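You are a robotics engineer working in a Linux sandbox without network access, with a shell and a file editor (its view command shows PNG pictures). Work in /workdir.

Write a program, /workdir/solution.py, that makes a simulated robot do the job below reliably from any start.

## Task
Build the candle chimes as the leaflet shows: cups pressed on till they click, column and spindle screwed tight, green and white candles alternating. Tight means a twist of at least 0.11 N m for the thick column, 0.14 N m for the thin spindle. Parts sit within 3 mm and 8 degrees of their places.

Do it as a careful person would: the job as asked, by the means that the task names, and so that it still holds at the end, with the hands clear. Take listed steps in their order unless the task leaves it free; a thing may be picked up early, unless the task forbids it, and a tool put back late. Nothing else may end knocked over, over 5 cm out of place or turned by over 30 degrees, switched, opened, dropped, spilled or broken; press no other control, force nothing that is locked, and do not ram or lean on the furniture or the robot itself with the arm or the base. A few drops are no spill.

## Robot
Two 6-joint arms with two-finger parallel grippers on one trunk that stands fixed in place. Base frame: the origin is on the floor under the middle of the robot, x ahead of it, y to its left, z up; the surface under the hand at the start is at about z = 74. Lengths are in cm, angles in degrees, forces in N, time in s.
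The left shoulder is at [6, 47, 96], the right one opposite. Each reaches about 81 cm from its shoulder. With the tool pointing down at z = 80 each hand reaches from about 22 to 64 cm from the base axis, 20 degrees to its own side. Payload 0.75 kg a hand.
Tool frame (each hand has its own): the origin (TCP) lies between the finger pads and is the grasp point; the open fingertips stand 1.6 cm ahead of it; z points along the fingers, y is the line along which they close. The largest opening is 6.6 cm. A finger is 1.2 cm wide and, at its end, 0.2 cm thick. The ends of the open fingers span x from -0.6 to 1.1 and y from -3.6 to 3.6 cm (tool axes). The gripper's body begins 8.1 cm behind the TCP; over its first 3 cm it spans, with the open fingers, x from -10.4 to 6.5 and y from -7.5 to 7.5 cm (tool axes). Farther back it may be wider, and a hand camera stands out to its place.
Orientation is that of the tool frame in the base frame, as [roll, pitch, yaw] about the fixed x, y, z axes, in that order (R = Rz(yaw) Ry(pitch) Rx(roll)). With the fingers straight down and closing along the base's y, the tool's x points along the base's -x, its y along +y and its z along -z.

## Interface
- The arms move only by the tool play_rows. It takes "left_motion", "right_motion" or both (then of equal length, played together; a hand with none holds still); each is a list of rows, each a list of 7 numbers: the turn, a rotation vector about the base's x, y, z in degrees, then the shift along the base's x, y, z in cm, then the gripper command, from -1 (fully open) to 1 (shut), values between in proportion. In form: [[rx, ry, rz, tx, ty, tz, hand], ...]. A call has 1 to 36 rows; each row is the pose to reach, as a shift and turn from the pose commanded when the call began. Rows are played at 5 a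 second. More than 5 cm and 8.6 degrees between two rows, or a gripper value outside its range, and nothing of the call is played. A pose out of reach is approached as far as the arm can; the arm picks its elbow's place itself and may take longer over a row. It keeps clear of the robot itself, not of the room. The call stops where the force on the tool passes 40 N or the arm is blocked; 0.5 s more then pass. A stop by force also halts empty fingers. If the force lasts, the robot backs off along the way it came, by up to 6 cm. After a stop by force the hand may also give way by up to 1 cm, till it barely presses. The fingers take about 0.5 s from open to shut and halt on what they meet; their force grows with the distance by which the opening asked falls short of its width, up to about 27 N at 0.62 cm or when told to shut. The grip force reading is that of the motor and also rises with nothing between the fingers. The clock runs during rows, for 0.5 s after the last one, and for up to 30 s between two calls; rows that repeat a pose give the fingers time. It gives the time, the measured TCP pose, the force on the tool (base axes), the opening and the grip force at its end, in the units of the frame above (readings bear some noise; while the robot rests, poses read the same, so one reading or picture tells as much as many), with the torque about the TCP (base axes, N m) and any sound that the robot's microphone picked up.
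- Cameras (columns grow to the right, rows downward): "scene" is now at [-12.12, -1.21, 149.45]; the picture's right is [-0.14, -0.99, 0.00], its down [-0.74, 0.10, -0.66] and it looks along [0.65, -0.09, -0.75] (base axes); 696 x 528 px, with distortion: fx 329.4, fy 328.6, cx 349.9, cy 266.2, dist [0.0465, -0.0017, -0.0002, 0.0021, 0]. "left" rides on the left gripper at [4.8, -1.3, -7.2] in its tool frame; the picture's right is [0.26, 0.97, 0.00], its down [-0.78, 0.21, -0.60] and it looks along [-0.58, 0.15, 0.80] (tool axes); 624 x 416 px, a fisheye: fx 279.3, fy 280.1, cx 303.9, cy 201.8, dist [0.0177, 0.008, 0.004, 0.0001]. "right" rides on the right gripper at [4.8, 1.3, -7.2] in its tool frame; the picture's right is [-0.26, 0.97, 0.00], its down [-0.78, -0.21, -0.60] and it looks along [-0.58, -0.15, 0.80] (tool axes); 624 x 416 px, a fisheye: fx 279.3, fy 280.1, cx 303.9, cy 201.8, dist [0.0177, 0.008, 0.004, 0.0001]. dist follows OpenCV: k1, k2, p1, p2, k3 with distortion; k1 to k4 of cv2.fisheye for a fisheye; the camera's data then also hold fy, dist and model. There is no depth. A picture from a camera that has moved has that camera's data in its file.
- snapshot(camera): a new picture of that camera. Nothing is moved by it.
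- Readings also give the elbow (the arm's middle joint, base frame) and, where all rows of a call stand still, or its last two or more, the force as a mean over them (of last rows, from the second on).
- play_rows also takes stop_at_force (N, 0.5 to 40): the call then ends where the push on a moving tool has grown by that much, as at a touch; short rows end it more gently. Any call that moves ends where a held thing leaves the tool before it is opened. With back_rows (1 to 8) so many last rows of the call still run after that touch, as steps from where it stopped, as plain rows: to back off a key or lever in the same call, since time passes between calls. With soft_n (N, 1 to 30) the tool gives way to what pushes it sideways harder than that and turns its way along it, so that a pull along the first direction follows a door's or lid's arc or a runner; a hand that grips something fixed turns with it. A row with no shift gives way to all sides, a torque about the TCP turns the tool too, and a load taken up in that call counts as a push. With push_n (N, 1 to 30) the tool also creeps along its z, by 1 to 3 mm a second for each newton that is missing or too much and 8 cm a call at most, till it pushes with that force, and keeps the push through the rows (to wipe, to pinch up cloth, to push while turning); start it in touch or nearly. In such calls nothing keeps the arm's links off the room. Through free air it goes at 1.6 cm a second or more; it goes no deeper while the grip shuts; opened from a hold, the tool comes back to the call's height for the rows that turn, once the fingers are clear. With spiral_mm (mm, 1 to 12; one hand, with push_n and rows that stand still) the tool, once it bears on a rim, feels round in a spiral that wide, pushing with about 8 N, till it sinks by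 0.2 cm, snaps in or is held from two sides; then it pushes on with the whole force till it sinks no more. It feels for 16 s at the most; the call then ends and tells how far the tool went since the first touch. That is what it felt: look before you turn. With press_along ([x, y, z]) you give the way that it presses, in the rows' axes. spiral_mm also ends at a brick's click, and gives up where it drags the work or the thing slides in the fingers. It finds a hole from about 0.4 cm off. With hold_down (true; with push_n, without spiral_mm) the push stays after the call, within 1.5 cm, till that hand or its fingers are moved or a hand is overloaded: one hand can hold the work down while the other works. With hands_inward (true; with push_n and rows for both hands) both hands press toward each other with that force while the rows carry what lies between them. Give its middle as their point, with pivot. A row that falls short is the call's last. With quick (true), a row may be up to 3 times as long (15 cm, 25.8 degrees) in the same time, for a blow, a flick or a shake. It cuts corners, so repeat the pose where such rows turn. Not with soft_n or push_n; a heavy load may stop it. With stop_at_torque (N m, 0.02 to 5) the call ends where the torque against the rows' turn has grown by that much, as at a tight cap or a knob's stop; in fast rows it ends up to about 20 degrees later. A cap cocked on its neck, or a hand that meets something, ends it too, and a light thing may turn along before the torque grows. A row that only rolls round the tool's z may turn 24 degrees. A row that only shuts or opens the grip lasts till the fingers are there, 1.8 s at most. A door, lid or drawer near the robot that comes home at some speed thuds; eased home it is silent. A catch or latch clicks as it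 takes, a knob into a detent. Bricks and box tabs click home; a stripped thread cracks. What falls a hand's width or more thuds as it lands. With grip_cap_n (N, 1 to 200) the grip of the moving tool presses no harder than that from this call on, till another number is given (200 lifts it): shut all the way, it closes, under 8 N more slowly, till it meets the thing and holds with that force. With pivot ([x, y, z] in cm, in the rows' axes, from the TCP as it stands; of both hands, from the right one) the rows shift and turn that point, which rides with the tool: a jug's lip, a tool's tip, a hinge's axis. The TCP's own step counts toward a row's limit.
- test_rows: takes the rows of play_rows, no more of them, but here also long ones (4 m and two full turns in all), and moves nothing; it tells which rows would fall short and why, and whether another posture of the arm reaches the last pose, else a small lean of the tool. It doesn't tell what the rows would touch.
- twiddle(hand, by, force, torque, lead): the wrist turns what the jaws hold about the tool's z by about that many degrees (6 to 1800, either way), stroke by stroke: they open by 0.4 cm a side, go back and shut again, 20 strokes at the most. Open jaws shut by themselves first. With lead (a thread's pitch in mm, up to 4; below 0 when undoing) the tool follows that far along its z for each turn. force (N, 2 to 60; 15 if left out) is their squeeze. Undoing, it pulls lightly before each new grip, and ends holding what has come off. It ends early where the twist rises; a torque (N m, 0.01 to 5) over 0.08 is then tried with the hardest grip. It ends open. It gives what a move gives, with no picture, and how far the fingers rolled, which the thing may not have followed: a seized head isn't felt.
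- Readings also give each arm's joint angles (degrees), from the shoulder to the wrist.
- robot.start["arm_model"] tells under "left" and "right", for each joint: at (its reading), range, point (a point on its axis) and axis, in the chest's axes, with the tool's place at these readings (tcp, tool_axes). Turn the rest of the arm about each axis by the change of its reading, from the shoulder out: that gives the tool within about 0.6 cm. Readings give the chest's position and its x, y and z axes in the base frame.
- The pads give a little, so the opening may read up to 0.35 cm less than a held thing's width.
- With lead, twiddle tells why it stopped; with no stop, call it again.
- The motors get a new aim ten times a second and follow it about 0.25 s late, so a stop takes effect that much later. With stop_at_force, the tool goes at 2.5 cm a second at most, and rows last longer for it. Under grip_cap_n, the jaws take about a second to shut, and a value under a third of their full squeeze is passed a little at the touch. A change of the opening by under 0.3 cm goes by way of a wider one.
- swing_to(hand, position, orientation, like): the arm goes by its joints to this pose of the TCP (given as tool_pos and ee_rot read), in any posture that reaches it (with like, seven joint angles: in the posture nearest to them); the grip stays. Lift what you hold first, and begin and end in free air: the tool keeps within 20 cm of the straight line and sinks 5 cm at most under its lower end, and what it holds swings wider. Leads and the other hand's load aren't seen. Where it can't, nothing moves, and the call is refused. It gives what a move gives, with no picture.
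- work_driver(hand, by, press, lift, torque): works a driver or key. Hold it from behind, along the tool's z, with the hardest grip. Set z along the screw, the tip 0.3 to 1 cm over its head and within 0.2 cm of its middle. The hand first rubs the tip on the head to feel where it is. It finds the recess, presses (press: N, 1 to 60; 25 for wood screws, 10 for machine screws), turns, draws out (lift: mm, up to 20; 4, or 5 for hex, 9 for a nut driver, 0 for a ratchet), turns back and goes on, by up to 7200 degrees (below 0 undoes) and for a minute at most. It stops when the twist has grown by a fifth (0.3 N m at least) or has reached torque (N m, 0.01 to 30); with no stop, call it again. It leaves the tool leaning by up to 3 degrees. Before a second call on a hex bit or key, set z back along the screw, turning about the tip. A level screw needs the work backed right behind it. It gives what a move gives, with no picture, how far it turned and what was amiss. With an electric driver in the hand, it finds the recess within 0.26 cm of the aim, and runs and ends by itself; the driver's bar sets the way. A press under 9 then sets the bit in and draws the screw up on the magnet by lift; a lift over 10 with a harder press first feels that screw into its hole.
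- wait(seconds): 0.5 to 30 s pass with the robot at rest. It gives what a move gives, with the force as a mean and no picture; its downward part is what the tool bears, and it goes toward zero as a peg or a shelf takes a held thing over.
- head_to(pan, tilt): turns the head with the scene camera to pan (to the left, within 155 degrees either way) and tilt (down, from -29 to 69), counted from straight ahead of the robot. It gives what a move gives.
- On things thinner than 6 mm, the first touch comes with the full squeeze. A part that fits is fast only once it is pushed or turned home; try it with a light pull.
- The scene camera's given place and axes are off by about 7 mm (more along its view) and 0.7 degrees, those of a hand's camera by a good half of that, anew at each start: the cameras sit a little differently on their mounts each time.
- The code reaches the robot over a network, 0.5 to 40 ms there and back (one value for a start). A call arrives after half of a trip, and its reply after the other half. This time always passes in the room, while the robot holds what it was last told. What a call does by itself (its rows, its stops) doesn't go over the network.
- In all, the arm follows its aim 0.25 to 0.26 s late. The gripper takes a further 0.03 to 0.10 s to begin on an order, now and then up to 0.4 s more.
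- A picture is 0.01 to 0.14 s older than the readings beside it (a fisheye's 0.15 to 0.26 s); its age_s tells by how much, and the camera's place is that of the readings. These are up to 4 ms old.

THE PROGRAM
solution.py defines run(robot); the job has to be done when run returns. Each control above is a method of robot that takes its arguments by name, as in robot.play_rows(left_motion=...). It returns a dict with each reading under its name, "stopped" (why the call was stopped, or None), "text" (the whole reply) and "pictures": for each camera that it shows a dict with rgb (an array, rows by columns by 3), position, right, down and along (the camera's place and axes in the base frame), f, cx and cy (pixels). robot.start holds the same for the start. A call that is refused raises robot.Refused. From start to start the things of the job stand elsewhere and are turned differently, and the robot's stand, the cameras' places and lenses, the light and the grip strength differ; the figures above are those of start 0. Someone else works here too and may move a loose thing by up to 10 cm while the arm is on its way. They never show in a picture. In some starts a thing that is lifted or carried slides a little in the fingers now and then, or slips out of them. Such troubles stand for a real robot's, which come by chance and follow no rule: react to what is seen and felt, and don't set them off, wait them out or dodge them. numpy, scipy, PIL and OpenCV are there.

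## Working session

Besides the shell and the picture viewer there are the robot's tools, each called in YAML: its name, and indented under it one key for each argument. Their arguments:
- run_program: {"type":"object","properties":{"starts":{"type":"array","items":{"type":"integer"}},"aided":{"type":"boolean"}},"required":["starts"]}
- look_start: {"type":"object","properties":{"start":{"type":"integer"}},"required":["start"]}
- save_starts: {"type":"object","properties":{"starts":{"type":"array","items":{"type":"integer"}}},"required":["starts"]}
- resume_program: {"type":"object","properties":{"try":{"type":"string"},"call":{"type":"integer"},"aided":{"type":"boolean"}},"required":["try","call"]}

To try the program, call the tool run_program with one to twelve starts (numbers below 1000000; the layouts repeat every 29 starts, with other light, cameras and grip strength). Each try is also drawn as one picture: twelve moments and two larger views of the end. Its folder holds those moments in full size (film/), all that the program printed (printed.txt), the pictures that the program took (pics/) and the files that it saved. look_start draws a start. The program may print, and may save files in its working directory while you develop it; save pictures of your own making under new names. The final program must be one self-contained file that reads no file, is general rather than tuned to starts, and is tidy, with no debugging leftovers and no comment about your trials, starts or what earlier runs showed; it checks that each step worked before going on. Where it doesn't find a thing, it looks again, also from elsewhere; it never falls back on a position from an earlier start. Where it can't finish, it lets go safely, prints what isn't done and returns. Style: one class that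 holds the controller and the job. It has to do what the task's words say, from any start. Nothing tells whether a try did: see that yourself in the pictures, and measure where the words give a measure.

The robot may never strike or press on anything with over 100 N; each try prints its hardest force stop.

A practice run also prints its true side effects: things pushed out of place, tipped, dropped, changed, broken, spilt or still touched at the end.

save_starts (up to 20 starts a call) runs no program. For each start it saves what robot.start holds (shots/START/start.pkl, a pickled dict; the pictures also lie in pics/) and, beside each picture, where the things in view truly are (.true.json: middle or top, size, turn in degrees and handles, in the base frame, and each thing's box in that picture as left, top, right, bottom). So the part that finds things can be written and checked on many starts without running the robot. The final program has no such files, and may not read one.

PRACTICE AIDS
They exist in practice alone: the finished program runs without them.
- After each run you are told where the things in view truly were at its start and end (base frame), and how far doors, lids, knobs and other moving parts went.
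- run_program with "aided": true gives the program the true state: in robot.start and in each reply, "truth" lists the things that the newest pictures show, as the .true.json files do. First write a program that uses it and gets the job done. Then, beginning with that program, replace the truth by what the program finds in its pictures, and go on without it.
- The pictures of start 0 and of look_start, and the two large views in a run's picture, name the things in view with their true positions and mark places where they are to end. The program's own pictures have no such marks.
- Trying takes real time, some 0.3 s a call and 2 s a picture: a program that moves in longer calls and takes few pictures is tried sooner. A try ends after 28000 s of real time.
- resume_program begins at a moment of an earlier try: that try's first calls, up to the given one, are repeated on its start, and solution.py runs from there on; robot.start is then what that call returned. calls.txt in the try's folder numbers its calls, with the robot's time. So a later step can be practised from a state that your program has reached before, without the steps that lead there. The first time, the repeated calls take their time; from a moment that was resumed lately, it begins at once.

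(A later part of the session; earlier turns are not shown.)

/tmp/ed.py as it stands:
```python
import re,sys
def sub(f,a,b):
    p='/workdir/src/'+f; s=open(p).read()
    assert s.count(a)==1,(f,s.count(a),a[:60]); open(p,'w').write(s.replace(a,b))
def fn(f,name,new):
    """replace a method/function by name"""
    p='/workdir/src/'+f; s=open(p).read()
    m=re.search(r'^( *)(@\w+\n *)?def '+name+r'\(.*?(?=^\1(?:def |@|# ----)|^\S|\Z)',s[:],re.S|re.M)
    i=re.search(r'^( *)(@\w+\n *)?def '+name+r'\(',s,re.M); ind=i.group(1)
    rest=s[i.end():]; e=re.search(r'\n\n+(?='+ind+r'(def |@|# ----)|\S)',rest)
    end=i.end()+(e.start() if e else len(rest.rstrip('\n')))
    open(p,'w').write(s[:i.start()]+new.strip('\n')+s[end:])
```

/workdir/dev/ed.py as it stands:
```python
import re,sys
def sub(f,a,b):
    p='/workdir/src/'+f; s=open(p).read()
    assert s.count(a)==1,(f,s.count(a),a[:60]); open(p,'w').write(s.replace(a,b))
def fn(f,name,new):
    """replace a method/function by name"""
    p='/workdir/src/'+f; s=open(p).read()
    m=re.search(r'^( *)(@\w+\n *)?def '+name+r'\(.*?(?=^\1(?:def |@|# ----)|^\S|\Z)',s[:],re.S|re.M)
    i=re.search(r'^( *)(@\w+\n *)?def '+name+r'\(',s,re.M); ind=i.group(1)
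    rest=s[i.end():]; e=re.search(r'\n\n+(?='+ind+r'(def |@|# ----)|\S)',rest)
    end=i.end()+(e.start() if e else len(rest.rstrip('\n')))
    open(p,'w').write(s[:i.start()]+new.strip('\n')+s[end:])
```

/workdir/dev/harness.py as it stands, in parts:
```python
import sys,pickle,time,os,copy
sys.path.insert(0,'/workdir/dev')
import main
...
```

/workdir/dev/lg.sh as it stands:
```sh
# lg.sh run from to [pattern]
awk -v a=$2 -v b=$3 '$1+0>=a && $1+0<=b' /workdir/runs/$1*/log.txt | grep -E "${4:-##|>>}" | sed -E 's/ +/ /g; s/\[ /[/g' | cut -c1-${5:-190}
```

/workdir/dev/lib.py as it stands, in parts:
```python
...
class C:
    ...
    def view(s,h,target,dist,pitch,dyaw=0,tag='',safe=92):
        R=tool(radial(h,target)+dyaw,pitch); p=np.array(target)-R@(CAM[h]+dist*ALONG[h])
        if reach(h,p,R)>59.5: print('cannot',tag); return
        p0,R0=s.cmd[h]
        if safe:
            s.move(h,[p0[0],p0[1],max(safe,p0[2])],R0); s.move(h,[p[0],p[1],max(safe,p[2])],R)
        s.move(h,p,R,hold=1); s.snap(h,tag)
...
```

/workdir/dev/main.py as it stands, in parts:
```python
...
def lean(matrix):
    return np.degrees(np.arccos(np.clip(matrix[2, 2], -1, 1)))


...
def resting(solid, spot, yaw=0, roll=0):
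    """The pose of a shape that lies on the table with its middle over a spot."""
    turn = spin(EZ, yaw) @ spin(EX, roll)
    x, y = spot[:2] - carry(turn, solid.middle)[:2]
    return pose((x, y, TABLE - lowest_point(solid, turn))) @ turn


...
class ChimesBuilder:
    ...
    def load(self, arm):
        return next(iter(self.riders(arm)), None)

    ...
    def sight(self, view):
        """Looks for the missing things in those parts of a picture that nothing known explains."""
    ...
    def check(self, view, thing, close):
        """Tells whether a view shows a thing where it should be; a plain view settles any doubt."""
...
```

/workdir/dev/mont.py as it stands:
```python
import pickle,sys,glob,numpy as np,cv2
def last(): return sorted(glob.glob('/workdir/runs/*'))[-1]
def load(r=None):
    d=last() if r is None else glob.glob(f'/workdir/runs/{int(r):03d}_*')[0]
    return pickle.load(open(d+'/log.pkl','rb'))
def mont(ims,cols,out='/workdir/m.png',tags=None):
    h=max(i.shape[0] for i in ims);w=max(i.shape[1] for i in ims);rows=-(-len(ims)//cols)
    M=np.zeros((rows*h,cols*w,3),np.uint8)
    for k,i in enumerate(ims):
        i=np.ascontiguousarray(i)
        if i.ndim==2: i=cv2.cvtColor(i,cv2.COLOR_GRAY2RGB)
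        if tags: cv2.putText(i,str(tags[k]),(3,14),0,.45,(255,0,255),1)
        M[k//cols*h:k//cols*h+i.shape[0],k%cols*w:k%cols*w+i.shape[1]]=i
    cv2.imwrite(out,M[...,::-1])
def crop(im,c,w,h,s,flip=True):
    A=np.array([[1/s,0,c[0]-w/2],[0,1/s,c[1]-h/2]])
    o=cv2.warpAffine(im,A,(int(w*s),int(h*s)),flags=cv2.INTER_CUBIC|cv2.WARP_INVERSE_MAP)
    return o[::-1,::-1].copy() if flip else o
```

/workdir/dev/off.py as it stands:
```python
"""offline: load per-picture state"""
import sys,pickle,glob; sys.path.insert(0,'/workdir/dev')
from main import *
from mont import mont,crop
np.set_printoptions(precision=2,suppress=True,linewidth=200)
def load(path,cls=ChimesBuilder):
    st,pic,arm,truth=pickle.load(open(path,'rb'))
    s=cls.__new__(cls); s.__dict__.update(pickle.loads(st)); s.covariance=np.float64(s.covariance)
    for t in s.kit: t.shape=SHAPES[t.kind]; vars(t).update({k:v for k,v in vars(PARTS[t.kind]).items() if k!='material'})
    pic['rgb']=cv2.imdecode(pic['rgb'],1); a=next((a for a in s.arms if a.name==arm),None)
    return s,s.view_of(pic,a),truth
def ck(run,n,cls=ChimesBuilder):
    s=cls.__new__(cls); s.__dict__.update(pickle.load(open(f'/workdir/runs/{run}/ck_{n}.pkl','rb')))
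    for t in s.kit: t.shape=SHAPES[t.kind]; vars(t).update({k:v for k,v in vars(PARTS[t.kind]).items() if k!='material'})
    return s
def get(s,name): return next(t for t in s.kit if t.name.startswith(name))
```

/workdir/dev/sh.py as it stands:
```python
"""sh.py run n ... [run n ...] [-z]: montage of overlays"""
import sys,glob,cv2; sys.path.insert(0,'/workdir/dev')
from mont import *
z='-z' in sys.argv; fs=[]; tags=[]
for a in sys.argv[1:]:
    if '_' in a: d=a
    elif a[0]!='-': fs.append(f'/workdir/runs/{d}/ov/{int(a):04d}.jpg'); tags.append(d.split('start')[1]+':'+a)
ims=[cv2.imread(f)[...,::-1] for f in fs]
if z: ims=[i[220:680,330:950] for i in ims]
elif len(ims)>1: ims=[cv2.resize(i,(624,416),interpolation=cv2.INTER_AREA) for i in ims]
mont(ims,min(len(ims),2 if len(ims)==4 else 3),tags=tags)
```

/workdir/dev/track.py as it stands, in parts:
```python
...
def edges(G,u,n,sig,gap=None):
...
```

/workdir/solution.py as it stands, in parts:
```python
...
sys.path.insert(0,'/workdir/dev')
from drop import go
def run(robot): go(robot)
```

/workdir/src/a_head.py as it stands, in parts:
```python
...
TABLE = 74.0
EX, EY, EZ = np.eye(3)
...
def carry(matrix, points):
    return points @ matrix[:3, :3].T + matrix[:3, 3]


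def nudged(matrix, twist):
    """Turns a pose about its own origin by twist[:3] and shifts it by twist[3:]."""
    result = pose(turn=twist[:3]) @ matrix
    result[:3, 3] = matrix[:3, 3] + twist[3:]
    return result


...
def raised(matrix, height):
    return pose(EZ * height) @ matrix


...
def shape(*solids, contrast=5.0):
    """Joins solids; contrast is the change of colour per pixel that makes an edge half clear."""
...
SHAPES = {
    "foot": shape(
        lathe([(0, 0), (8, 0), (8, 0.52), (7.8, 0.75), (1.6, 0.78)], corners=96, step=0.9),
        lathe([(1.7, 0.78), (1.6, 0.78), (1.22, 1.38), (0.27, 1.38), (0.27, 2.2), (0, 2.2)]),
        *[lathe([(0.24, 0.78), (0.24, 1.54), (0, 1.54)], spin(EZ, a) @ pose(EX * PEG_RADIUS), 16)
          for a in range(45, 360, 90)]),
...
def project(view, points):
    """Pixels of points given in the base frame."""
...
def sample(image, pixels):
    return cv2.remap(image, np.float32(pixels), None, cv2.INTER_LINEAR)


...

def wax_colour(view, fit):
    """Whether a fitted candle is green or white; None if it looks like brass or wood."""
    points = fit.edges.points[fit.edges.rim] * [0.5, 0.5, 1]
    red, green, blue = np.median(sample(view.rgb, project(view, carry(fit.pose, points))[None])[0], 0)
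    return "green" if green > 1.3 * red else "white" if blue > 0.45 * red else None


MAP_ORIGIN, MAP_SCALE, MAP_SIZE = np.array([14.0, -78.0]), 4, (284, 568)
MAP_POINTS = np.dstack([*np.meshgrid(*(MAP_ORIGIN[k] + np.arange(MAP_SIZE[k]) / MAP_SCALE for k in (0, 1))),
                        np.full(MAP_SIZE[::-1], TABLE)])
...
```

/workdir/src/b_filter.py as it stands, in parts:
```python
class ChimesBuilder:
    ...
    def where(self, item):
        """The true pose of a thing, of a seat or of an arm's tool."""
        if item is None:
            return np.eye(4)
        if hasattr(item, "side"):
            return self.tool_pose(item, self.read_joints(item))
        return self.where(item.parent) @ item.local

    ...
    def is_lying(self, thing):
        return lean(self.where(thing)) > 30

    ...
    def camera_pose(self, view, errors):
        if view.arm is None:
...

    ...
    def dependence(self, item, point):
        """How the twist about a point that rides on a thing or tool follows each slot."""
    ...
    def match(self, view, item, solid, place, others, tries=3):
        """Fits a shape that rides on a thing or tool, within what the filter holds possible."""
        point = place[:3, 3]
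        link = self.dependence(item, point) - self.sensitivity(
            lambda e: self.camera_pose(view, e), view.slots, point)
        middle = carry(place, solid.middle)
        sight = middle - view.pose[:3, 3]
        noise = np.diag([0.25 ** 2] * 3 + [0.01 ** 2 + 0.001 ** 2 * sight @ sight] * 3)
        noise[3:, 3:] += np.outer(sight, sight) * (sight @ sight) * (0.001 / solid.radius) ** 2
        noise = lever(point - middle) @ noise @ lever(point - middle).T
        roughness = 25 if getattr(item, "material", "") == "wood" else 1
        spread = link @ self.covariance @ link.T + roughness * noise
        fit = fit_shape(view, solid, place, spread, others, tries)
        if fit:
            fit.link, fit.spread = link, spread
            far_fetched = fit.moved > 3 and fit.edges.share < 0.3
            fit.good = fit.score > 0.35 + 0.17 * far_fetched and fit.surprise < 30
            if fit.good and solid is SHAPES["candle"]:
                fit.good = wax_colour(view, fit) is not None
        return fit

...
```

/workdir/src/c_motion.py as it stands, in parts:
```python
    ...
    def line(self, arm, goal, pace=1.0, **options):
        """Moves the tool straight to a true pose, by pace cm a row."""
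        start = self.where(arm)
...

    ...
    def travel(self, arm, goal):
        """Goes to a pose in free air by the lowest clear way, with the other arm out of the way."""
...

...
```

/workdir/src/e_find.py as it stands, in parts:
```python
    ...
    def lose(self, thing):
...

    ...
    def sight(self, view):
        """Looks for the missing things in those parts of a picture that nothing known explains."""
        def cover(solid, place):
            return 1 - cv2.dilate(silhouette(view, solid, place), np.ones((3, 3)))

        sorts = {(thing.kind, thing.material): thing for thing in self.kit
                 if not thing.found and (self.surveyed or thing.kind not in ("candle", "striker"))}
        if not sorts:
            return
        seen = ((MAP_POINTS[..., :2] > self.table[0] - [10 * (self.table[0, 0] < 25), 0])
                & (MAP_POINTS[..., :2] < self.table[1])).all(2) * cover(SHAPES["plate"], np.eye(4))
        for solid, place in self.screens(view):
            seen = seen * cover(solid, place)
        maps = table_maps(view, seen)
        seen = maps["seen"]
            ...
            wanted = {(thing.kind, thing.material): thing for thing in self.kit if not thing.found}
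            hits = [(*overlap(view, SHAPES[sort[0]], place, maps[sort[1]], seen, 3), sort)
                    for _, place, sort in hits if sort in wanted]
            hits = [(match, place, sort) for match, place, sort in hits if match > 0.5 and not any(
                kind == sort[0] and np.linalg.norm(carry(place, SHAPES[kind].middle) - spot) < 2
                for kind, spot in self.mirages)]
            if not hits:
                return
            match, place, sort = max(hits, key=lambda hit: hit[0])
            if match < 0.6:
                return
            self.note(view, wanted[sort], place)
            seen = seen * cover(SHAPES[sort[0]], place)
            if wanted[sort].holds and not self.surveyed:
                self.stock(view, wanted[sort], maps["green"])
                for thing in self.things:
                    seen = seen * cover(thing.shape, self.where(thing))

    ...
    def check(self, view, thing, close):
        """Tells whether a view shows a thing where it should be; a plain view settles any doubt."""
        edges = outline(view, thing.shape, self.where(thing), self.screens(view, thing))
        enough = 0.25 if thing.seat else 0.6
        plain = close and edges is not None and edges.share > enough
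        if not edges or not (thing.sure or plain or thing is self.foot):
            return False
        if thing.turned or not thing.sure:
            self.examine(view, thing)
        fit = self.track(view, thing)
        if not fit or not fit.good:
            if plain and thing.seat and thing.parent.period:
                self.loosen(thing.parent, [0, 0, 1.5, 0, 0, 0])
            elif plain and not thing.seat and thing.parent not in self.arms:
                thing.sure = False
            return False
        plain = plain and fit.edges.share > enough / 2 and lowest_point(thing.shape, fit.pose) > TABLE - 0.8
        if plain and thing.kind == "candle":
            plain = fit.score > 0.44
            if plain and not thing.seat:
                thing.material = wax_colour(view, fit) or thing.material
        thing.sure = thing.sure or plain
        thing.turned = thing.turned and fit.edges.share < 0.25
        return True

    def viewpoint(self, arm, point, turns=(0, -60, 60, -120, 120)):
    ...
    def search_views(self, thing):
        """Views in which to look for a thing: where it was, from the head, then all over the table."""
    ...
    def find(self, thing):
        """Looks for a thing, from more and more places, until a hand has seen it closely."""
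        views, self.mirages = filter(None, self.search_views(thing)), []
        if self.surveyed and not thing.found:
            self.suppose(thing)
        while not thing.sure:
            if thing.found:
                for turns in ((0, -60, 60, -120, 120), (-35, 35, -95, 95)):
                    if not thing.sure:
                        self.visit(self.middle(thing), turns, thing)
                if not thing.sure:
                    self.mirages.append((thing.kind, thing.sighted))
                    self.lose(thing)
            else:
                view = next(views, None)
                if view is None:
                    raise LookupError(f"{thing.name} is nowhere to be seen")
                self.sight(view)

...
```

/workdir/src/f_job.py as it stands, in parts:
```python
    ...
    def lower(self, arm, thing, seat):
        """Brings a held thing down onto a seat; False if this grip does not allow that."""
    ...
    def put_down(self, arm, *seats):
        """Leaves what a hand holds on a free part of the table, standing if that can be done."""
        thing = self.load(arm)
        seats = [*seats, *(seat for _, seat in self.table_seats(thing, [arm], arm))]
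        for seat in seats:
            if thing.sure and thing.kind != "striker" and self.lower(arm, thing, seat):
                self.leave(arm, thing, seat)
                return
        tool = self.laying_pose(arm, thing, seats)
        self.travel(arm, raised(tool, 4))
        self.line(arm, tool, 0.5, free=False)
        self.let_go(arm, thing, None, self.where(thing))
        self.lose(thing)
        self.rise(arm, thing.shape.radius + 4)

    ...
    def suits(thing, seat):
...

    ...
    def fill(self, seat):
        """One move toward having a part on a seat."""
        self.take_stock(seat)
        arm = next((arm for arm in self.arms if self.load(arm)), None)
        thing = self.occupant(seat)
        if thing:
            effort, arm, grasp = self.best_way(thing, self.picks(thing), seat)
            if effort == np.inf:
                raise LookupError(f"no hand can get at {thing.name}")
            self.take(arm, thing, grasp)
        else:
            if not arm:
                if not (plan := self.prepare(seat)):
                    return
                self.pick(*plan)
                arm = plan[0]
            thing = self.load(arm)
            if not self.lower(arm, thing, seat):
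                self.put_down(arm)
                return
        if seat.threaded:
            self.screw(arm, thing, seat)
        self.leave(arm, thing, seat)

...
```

```bash
cd /workdir; export OMP_NUM_THREADS=1; cat > /tmp/e.py <<'E'
import sys; sys.path.insert(0,'/workdir/dev')
from ed import *
fn('a_head.py','wax_colour','''
def wax_colour(view, fit):
    """Whether a fitted candle is green or white; None if it looks like something else."""
    points = fit.edges.points[fit.edges.rim] * [0.5, 0.5, 0.85] + 0.2 * EZ
    red, green, blue = np.median(sample(view.rgb, project(view, carry(fit.pose, points))[None])[0], 0)
    if green > 1.1 * red and blue < 0.72 * green:
        return "green"
    return "white" if blue > max(0.42 * red, 0.6 * green, 38) else None
''')
sub('b_filter.py','''            if fit.good and solid is SHAPES["candle"]:
''','''            if fit.good and solid is SHAPES["candle"] and (fit.score < 0.6 or item.parent not in self.arms):
''')
fn('b_filter.py','learn','''
    def correct(self, link, spread, information, pull):
        """The filter's update by a measurement of a twist that follows the slots as link says."""
        gain = self.covariance @ link.T @ np.linalg.inv(np.eye(6) + information @ spread)
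        self.errors += gain @ pull
        self.covariance -= gain @ information @ link @ self.covariance
        self.covariance = (self.covariance + self.covariance.T) / 2
        for thing in self.kit:
            thing.local = nudged(thing.local, self.errors[thing.slots])
            self.errors[thing.slots] = 0

    def learn(self, view, fit):
        """Corrects all estimates by a fit, if it is a good one."""
        if fit and fit.good:
            self.correct(fit.link, fit.spread, fit.information, fit.pull)
            view.pose = self.camera_pose(view, self.errors[view.slots])
        return fit

    def ground(self, thing):
        """A lying thing that seems to reach into the table rests on it."""
        for _ in range(3):
            point = min(carry(self.where(thing), thing.shape.corners).reshape(-1, 3), key=lambda p: p[2])
            if point[2] < TABLE - 0.03:
                link, information = self.dependence(thing, point), np.diag([0, 0, 0, 0, 0, 1000.0])
                self.correct(link, link @ self.covariance @ link.T, information,
                             information[5] * (TABLE - point[2]))
''')
sub('e_find.py','''        thing.sure = thing.sure or plain
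''','''        thing.sure = thing.sure or plain
        if plain and thing.parent is None and self.is_lying(thing):
            self.ground(thing)
''')
sub('f_job.py','''            if not self.lower(arm, thing, seat):
                self.put_down(arm)
                return
''','''            if not (self.suits(thing, seat) and self.lower(arm, thing, seat)):
                self.put_down(arm)
                return
''')
sub('f_job.py','''        self.travel(arm, raised(tool, 4))
        self.line(arm, tool, 0.5, free=False)
''','''        self.travel(arm, raised(tool, 5))
        self.line(arm, tool, 0.5, free=False, stop_at_force=18)
''')
E
python3 /tmp/e.py; sh dev/build.sh; grep -n "def fit_shape" -A50 src/a_head.py; sh dev/lg.sh 039_start31 500 620 '##|>>' 150 | grep -v "roll\|stops so far: ., the hardest at 40 N'\]\|lowered False" | head -50
```

```text
516:def fit_shape(view, solid, place, spread, others=(), tries=3):
517-    """The best fit of a shape near a pose whose error has this covariance; None if out of sight."""
518-    edges = outline(view, solid, place, others)
519-    if edges is None:
520-        return None
521-    twists, pitch = likely_twists(view, edges, place, spread, tries)
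522-    widths = np.geomspace(1.5 * pitch, 1.2, 6 if pitch < 2.5 else 9)
523-    fits = [refine(view, solid, place, spread, others, twist, widths) for twist in twists]
524-    return max(filter(None, fits), key=lambda fit: fit.score - 0.003 * fit.surprise, default=None)
525-
526-
527-def wax_colour(view, fit):
528-    """Whether a fitted candle is green or white; None if it looks like something else."""
529-    points = fit.edges.points[fit.edges.rim] * [0.5, 0.5, 0.85] + 0.2 * EZ
530-    red, green, blue = np.median(sample(view.rgb, project(view, carry(fit.pose, points))[None])[0], 0)
531-    if green > 1.1 * red and blue < 0.72 * green:
532-        return "green"
533-    return "white" if blue > max(0.42 * red, 0.6 * green, 38) else None
534-
535-
536-MAP_ORIGIN, MAP_SCALE, MAP_SIZE = np.array([14.0, -78.0]), 4, (284, 568)
537-MAP_POINTS = np.dstack([*np.meshgrid(*(MAP_ORIGIN[k] + np.arange(MAP_SIZE[k]) / MAP_SCALE for k in (0, 1))),
538-                        np.full(MAP_SIZE[::-1], TABLE)])
539-
540-
541-def ramp(values, low, high):
542-    return np.float32(np.clip((values - low) / (high - low), 0, 1))
543-
544-
545-def table_maps(view, seen):
546-    """The picture laid flat on the table, as maps of how strongly each material shows."""
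547-    points = MAP_POINTS.reshape(-1, 3)
548-    seen = seen * in_frame(view, points).reshape(MAP_SIZE[::-1])
549-    smooth = cv2.GaussianBlur(np.float32(view.rgb) + 2, (0, 0), 1.0 if view.fisheye else 0.3)
550-    flat = sample(smooth, project(view, points).reshape(*seen.shape, 2)) + 0.01
551-    middle = np.r_[flat[(seen > 0.5) & (abs(MAP_POINTS - [42, -5, TABLE]) < [18, 48, 1]).all(2)], [[1, 1, 1]]]
552-    middle = middle[middle[:, 2] > 0.65 * np.percentile(middle[:, 2], 90)]
553-    red, green, blue = np.moveaxis(flat / np.median(middle, 0), 2, 0)
554-    around = cv2.medianBlur(np.uint8(np.clip(green, 0, 2) * 120), 35) / 120 + 0.01
555-    warm, leaf = ramp(blue / red, 0.88, 0.55), ramp(green / red, 1.1, 1.3)
556-    pale = ramp(np.minimum(red - 0.5, blue), 0.3, 0.45)
557-    uneven = cv2.morphologyEx(ramp(abs(green / around - 1), 0.06, 0.2), cv2.MORPH_CLOSE, np.ones((5, 5)))
558-    paper = (green > 1.33) & (warm < 0.3) & (seen > 0.5) & (MAP_POINTS[..., 0] > 50)
559-    paper = cv2.morphologyEx(np.uint8(paper), cv2.MORPH_OPEN, np.ones((11, 11)))
560-    seen = np.float32(seen)
561-    if paper.sum() > 60 * MAP_SCALE ** 2:
562-        leaflet = cv2.convexHull(cv2.findNonZero(paper))
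563-        cv2.polylines(cv2.fillConvexPoly(seen, leaflet, 0), [leaflet], True, 0, 5)
564-    return dict(seen=seen, bare=(green > 0.62) & (warm < 0.3), green=leaf, striker=np.maximum(warm, leaf),
565-                brass=warm * (1 - 0.5 * pale), wood=warm * ramp(blue / red, 0.1, 0.4),
566-                white=ramp(red / around, 1.08, 1.3) * (1 - warm), steel=uneven * (1 - 2 * np.maximum(warm, leaf)))
501 ## sight 2s bell[23. -7.]136 t=842
506 ## lose bell 2 est [23.02 -7. 75.11] yaw -108.0 lean 136.0 | true [55.3, -15.5, 75.3] -88.0 0 t=858
508 ## sight 1s bell[36. -7.]136 t=864
512 ## lose bell 2 est [35.58 -6.61 75.11] yaw -84.0 lean 136.0 | true [55.3, -15.5, 75.3] -88.0 0 t=875
516 ## sight 1s bell[20. 10.]136 t=891
520 ## lose bell 2 est [20.51 10.21 75.11] yaw -100.0 lean 136.0 | true [55.3, -15.5, 75.3] -88.0 0 t=901
522 ## sight 0s bell[21. 26.]136 t=911
526 ## lose bell 2 est [20.74 26.49 75.11] yaw -70.0 lean 136.0 | true [55.3, -15.5, 75.3] -88.0 0 t=922
529 ## sight 1s bell[20. -10.]180 t=935
533 ## lose bell 2 est [20.5 -10.02 75.34] yaw 0.0 lean 180.0 | true [55.3, -15.5, 75.3] -88.0 0 t=946
535 ## sight 1s bell[21. -27.]180 t=954
539 ## lose bell 2 est [21.21 -27.25 75.34] yaw 0.0 lean 180.0 | true [51.6, -27.0, 75.3] 103.0 0 t=966
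542 ## sight 1s bell[21. -22.]0 t=977
547 ## lose bell 2 est [20.96 -21.98 75.34] yaw 0.0 lean 0.0 | true [51.6, -27.0, 75.3] 103.0 0 t=992
550 ## sight 1s bell[64. 7.]136 t=1000
553 ## take right bell 1 tilt 0 w 3.25 [24.66 44.84 80.1 -2.67 56.24 -149.84] t=1016
560 ## taken 3.19 [-0.22 0.39 0.02 0.05 0.05 -0.18] t=1036
562 ## picked 3.19 [-0.37 0.17 0.02 0.03 0.01 -0.28] t=1037
562 ## lower bell 1 on bar 1 t=1037
572 ## lowered True [0.07 -0.08 0.01] F [4.1, 7.8, 13.0] [58.97 38.58 74.56 -1.8 68.65 -30.66] t=1053
576 ## left [0.03 -0.04 0.04] bell 1 est [32.82 -4.33 83.59] yaw 110.1 lean 0.3 | true [32.1, -4.4, 83.6] 19.0 0 t=1057
576 ## lose bell 2 est [62.94 5.47 75. ] yaw 34.2 lean 134.5 | true [55.3, -15.5, 75.3] -88.0 0 t=1057
579 ## sight 0s bell[60. -0.]136 t=1070
583 ## take right bell 2 tilt -80 w 3.25 [37.4 64.05 57.42 76.57 15.88 -90.7 ] t=1078
587 ## lose bell 2 est [60.99 -0.41 75.9 ] yaw -27.9 lean 136.2 | true [55.3, -15.5, 75.3] -88.0 0 t=1095
587 ## SAY Trying again: bell 2 is not where it was.
591 ## sight 1s bell[46. 25.]136 t=1102
596 ## lose bell 2 est [45.59 24.87 75.11] yaw -60.0 lean 136.0 | true [32.1, -4.4, 83.6] 19.0 0 t=1119
599 ## sight 2s bell[55. -15.]136 t=1130
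601 ## take right bell 2 tilt 30 w 3.25 [33.67 45.53 84.51 -4.32 21.25 10.61] t=1138
609 ## taken 3.28 [0.14 -0.16 -0.24 -0.03 -0.08 0. ] t=1149
611 ## picked 3.28 [0.24 -0.21 -0.24 -0.08 -0. -0.01] t=1151
611 ## lower bell 2 on bar 1 t=1151
619 ## lowered True [0.05 -0. 0.01] F [-0.4, 5.0, 7.6] [76.61 48.63 59.65 -32.87 73.49 101.95] t=1165
```

```bash
cd /workdir; export OMP_NUM_THREADS=1; sh dev/lg.sh 039_start31 480 501 '##|>>' 150; python3 dev/sh.py 039_start31 498 501 583 599
```

```text
485 ## taken 3.21 [0.07 0.05 -0.04 0.07 -0.06 0.05] t=804
490 ## lose bell 2 est [52.5 -17.57 83.18] yaw -4.7 lean 34.6 | true [55.3, -15.5, 75.3] -88.0 0 t=812
490 ## SAY Trying again: bell 2 has left the fingers.
494 ## sight 1s bell[66. -38.]136 t=820
498 ## lose bell 2 est [65.82 -37.53 75.11] yaw 24.0 lean 136.0 | true [51.6, -27.0, 75.3] 103.0 0 t=830
501 ## sight 2s bell[23. -7.]136 t=842
```

```bash
cd /workdir; export OMP_NUM_THREADS=1; python3 dev/sh.py 039_start31 494 501 583 599
```

```text
(no output)
```

View /workdir/m.png

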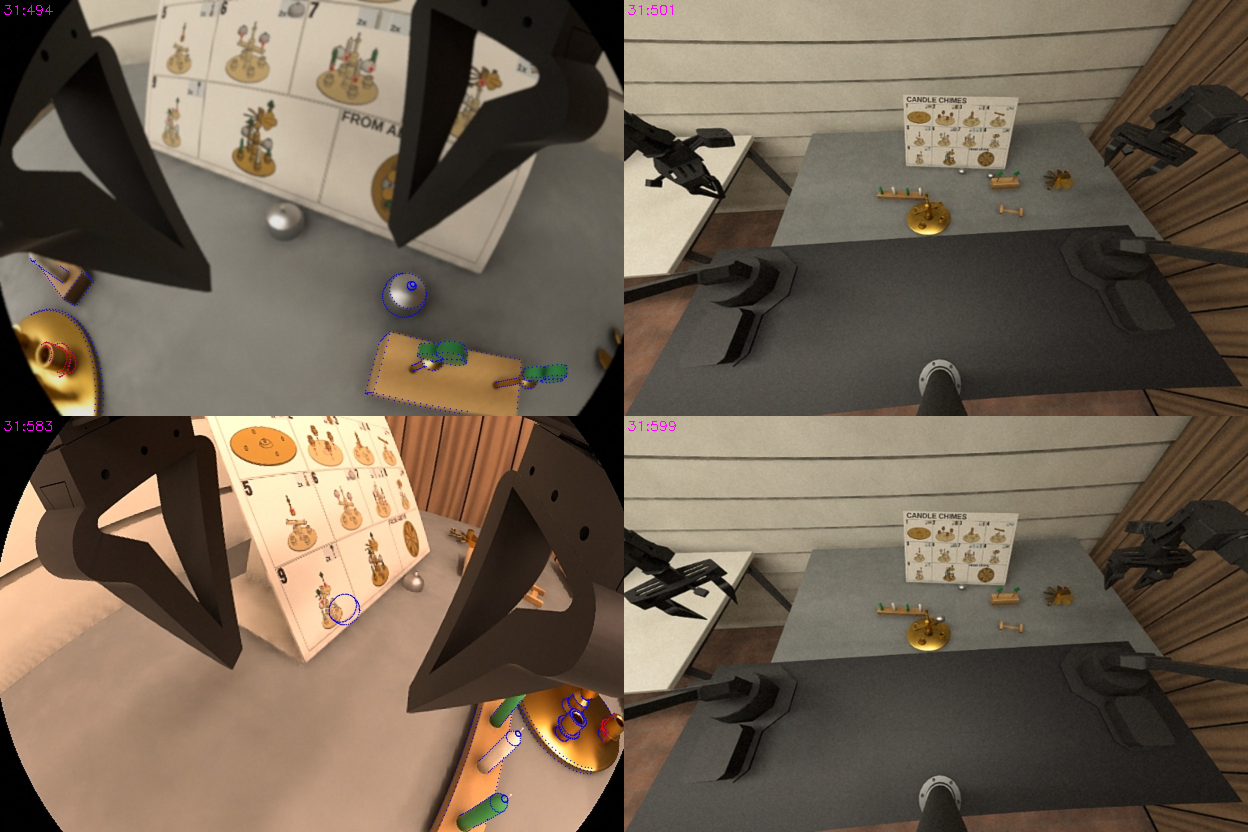

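```bash
cd /workdir; export OMP_NUM_THREADS=1; grep -n "^def overlap" -A40 src/a_head.py | cut -d- -f2-; sh dev/lg.sh 039_start31 550 612 'fit ok.*bell' 110 | head -12; cat > dev/t17.py <<'E'
from off import *
import main
for n in (494,501):
    s,v,tr=load(f'/workdir/runs/039_start31/ov/{n:04d}.pkl')
    for t in s.things: s.check(v,t,False) if v.arm else 0
    o=main.overlap; S=main.sightings
    def sg(view,solid,mat,seen,att):
        R=list(S(view,solid,mat,seen,att))
        cv2.imwrite(f'/tmp/map{n}.png',np.uint8(np.clip(np.dstack([mat*seen,mat*seen,1-seen]),0,1)*255).transpose(1,0,2)[::-1,::-1])
        for p in R: print(n,carry(p,solid.middle),lean(p),'%.2f'%o(view,solid,p,mat,seen,3)[0])
        print('true',o(view,solid,resting(solid,np.array([55.8,-15.5])),mat,seen,6)[0])
        return R
    main.sightings=sg; s.sight(v); main.sightings=S
cv2.imwrite('/workdir/m.png',np.hstack([cv2.imread(f'/tmp/map{n}.png') for n in (494,501)]))
E
python3 dev/t17.py
```

```text
601:def overlap(view, solid, place, material, seen, reach):
    """Slides a silhouette over a map by up to reach cells; gives its best match and that pose."""
    half = int(1.5 * solid.radius * MAP_SCALE) + 8
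    middle = on_level(view, project(view, carry(place, solid.middle[None])), TABLE)[0, :2]
    cell = np.clip(np.round((middle - MAP_ORIGIN) * MAP_SCALE), 0, np.subtract(MAP_SIZE, 1))
    inside = silhouette(view, solid, place, cell - half, (2 * half + 1,) * 2)
    around = cv2.dilate(np.float32(inside > 0.2), cv2.getStructuringElement(cv2.MORPH_ELLIPSE, (13, 13)))
    material, seen = (cv2.getRectSubPix(image, (2 * (half + reach) + 1,) * 2, cell.tolist())
                      for image in (material, seen))
    shared, shown, found = (cv2.matchTemplate(image, mask, cv2.TM_CCORR) for image, mask in (
        (material * seen, inside), (seen, inside ** 2), (material ** 2 * seen, around)))
    whole = (inside ** 2).sum() + 1
    match = 2 * shared / (shown + found + 0.25 * (whole - shown)) * (shown > 0.35 * whole)
    _, best, _, at = cv2.minMaxLoc(match)
    shrink = 1 - (carry(place, solid.middle)[2] - TABLE) / (view.pose[2, 3] - TABLE)
    return best, pose([*np.subtract(at, reach) / MAP_SCALE * shrink, 0]) @ place


def sightings(view, solid, material, seen, attitudes):
    """For each patch of a material, the pose of a shape that explains it best."""
    spread = max(0.6, 0.4 * solid.radius) * MAP_SCALE
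    density = cv2.GaussianBlur(material * seen, (0, 0), spread)
    peaks = (density > 0.1) & (density == cv2.dilate(density, np.ones((7, 7))))
    result = []
    for cell in cv2.connectedComponentsWithStats(np.uint8(peaks))[3][1:]:
        spot = cell / MAP_SCALE + MAP_ORIGIN
        if not view.fisheye or np.linalg.norm(spot - view.pose[:2, 3]) < 1.8 * (view.pose[2, 3] - TABLE):
            match, place = max((overlap(view, solid, resting(solid, spot, *attitude), material, seen,
                                        int(2 * spread)) for attitude in attitudes), key=lambda pair: pair[0])
            if match > 0.4:
                result.append(place)
    return result
553 fit ok sc 0.35 sur 7.0 vis 1.00 d 25 [-2.89 1.69 -1.76 -0.82 -1.08 -0.14] bell 2 est [62.94 5.47 75. ] yaw
556 fit ok sc 0.53 sur 0.1 vis 1.00 d 14 [0.01 0.02 0. -0.02 -0. 0.01] bell 1 est [52.23 -26.97 75.34] yaw 0.0
558 fit ok sc 0.49 sur 0.5 vis 1.00 d 10 [0.05 0.13 0.01 -0.01 0.01 0.02] bell 1 est [52.22 -26.97 75.34] yaw 
562 fit ok sc 0.58 sur 1.0 vis 0.88 d 10 [-0.15 0.22 0. -0.02 0.04 0.11] bell 1 est [52.37 -26.78 78.08] yaw 0
564 fit ok sc 0.65 sur 0.0 vis 0.88 d 10 [0.28 -0.1 -0. 0.01 0.01 -0. ] bell 1 est [32.68 -4.14 86.76] yaw -85
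566 fit ok sc 0.72 sur 0.1 vis 0.89 d 10 [-0.08 -0.15 0. 0. -0.01 0.01] bell 1 est [32.98 -4.33 85.53] yaw -84
570 fit ok sc 0.75 sur 0.1 vis 0.88 d 10 [0. -0.22 0. 0.01 0. -0. ] bell 1 est [32.85 -4.31 83.64] yaw -85.5 l
572 fit ok sc 0.75 sur 0.0 vis 0.88 d 10 [0.28 -0.07 -0. 0. 0.01 -0. ] bell 1 est [32.87 -4.29 83.54] yaw -85.
576 fit ok sc 0.83 sur 1.4 vis 1.00 d 14 [0.8 -1.02 0.03 0.04 0.04 0.04] bell 1 est [32.82 -4.33 83.59] yaw 11
583 fit ok sc 0.46 sur 7.3 vis 1.00 d 31 [-1.65 -3.67 2.15 1.04 0. 0.88] bell 2 est [60.99 -0.41 75.9 ] yaw -2
601 fit ok sc 0.62 sur 1.6 vis 1.00 d 24 [0.57 0.4 0.19 0.64 -0.21 0.07] bell 2 est [55.9 -15.49 75.43] yaw 0.
603 fit ok sc 0.63 sur 0.2 vis 1.00 d 13 [-0.76 -0.15 0.03 -0.01 -0.03 -0.01] bell 2 est [55.89 -15.49 75.42] 
494 [ 44.78 -39.58  75.11] 136.0 0.68
494 [ 65.83 -37.53  75.11] 136.0 0.80
494 [ 48.33 -33.3   75.11] 136.0 0.61
494 [ 57.29 -29.79  75.11] 136.0 0.77
494 [ 50.26 -28.54  75.11] 136.0 0.73
494 [ 42.07 -25.75  75.11] 136.0 0.50
494 [ 50.   -24.8   75.11] 136.0 0.64
494 [ 44.58 -25.96  75.11] 136.0 0.46
494 [ 56.58 -22.5   75.11] 136.0 0.72
494 [ 74.   -22.25  75.11] 136.0 0.73
494 [ 77.28 -22.    75.11] 136.0 0.68
494 [ 55.06 -16.47  75.34] 180.0 0.78
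494 [35.47 -9.67 75.11] 136.0 0.43
494 [59.01 -7.21 75.11] 136.0 0.49
494 [58.08 -1.08 75.11] 136.0 0.58
494 [44.21 -2.42 75.11] 136.0 0.75
494 [59.96  2.67 75.11] 136.0 0.67
494 [60.33  4.6  75.34] 0.0 0.63
true 0.7216491103172302
501 [ 42.   -50.77  75.11] 136.0 0.46
501 [ 22.02 -51.01  75.11] 136.0 0.41
501 [ 49.78 -49.77  75.34] 0.0 0.55
501 [ 48.5  -49.01  75.11] 136.0 0.62
501 [ 43.27 -47.26  75.11] 136.0 0.57
501 [ 81.02 -42.76  75.11] 136.0 0.44
501 [ 76.28 -41.77  75.34] 0.0 0.64
501 [ 74.01 -41.5   75.11] 136.0 0.66
501 [ 71.48 -40.    75.11] 136.0 0.60
501 [ 46.27 -37.02  75.34] 0.0 0.66
501 [ 63.02 -37.02  75.11] 136.0 0.74
501 [ 61.48 -36.99  75.11] 136.0 0.74
501 [ 29.01 -33.27  75.11] 136.0 0.51
501 [ 42.76 -34.99  75.11] 136.0 0.56
501 [ 55.52 -32.26  75.11] 136.0 0.66
501 [ 43.   -27.01  75.11] 136.0 0.61
501 [ 55.27 -27.26  75.11] 136.0 0.70
501 [ 31.77 -25.5   75.11] 136.0 0.46
501 [ 55.26 -15.51  75.11] 136.0 0.74
501 [23.02 -7.   75.11] 136.0 0.78
501 [57.52 -6.51 75.11] 136.0 0.68
501 [58.51  0.48 75.11] 136.0 0.65
501 [22.02  4.01 75.11] 136.0 0.67
501 [38.    6.26 75.11] 136.0 0.52
501 [40.51 11.26 75.11] 136.0 0.58
501 [41.26 16.26 75.11] 136.0 0.66
501 [22.77 49.51 75.11] 136.0 0.75
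true 0.7260050177574158
```

```bash
cd /workdir; export OMP_NUM_THREADS=1; cat > /tmp/e.py <<'E'
import sys; sys.path.insert(0,'/workdir/dev')
from ed import *
sub('e_find.py','''            match, place, sort = max(hits, key=lambda hit: hit[0])
            if match < 0.6:
                return
''','''            match, place, sort = max(hits, key=lambda hit: (hit[0] > 0.6, hit[0] - strayed(*hit[1:])))
            if match < 0.6:
                return
''')
sub('e_find.py','''        sorts = {(thing.kind, thing.material): thing for thing in self.kit
                 if not thing.found and''','''        def strayed(place, sort):
            return self.surveyed * min(0.3, np.linalg.norm((place - wanted[sort].local)[:2, 3]) / 100)

        sorts = {(thing.kind, thing.material): thing for thing in self.kit
                 if not thing.found and''')
sub('e_find.py','''        views, self.mirages = filter(None, self.search_views(thing)), []
''','''        views, last_place, self.mirages = filter(None, self.search_views(thing)), self.where(thing), []
''')
sub('e_find.py','''                    self.lose(thing)
            else:''','''                    self.lose(thing)
                    thing.local = last_place
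            else:''')
E
python3 /tmp/e.py; sh dev/build.sh; sed -i 's/from drop import go/from run import go/' solution.py; (python3 dev/mock.py 3 2>&1 | tail -3)
```

```text
The chimes are built.
3 34s sim 800 calls 545 {'park': 89, 'cross': 273, 'line': 110, 'settle': 73, 'grip': 62, 'rise': 76, 'x': 25, 'roll': 87} cupR0 cupL0 barL10 fooR10 cupR0 cupL10 cupL0 cupR30 cupL0 colL0 barL0 spiR0 belR0 belL20 belR0 canL20 canL20 canL20 canL10 wheR20 strR37 strR37
```

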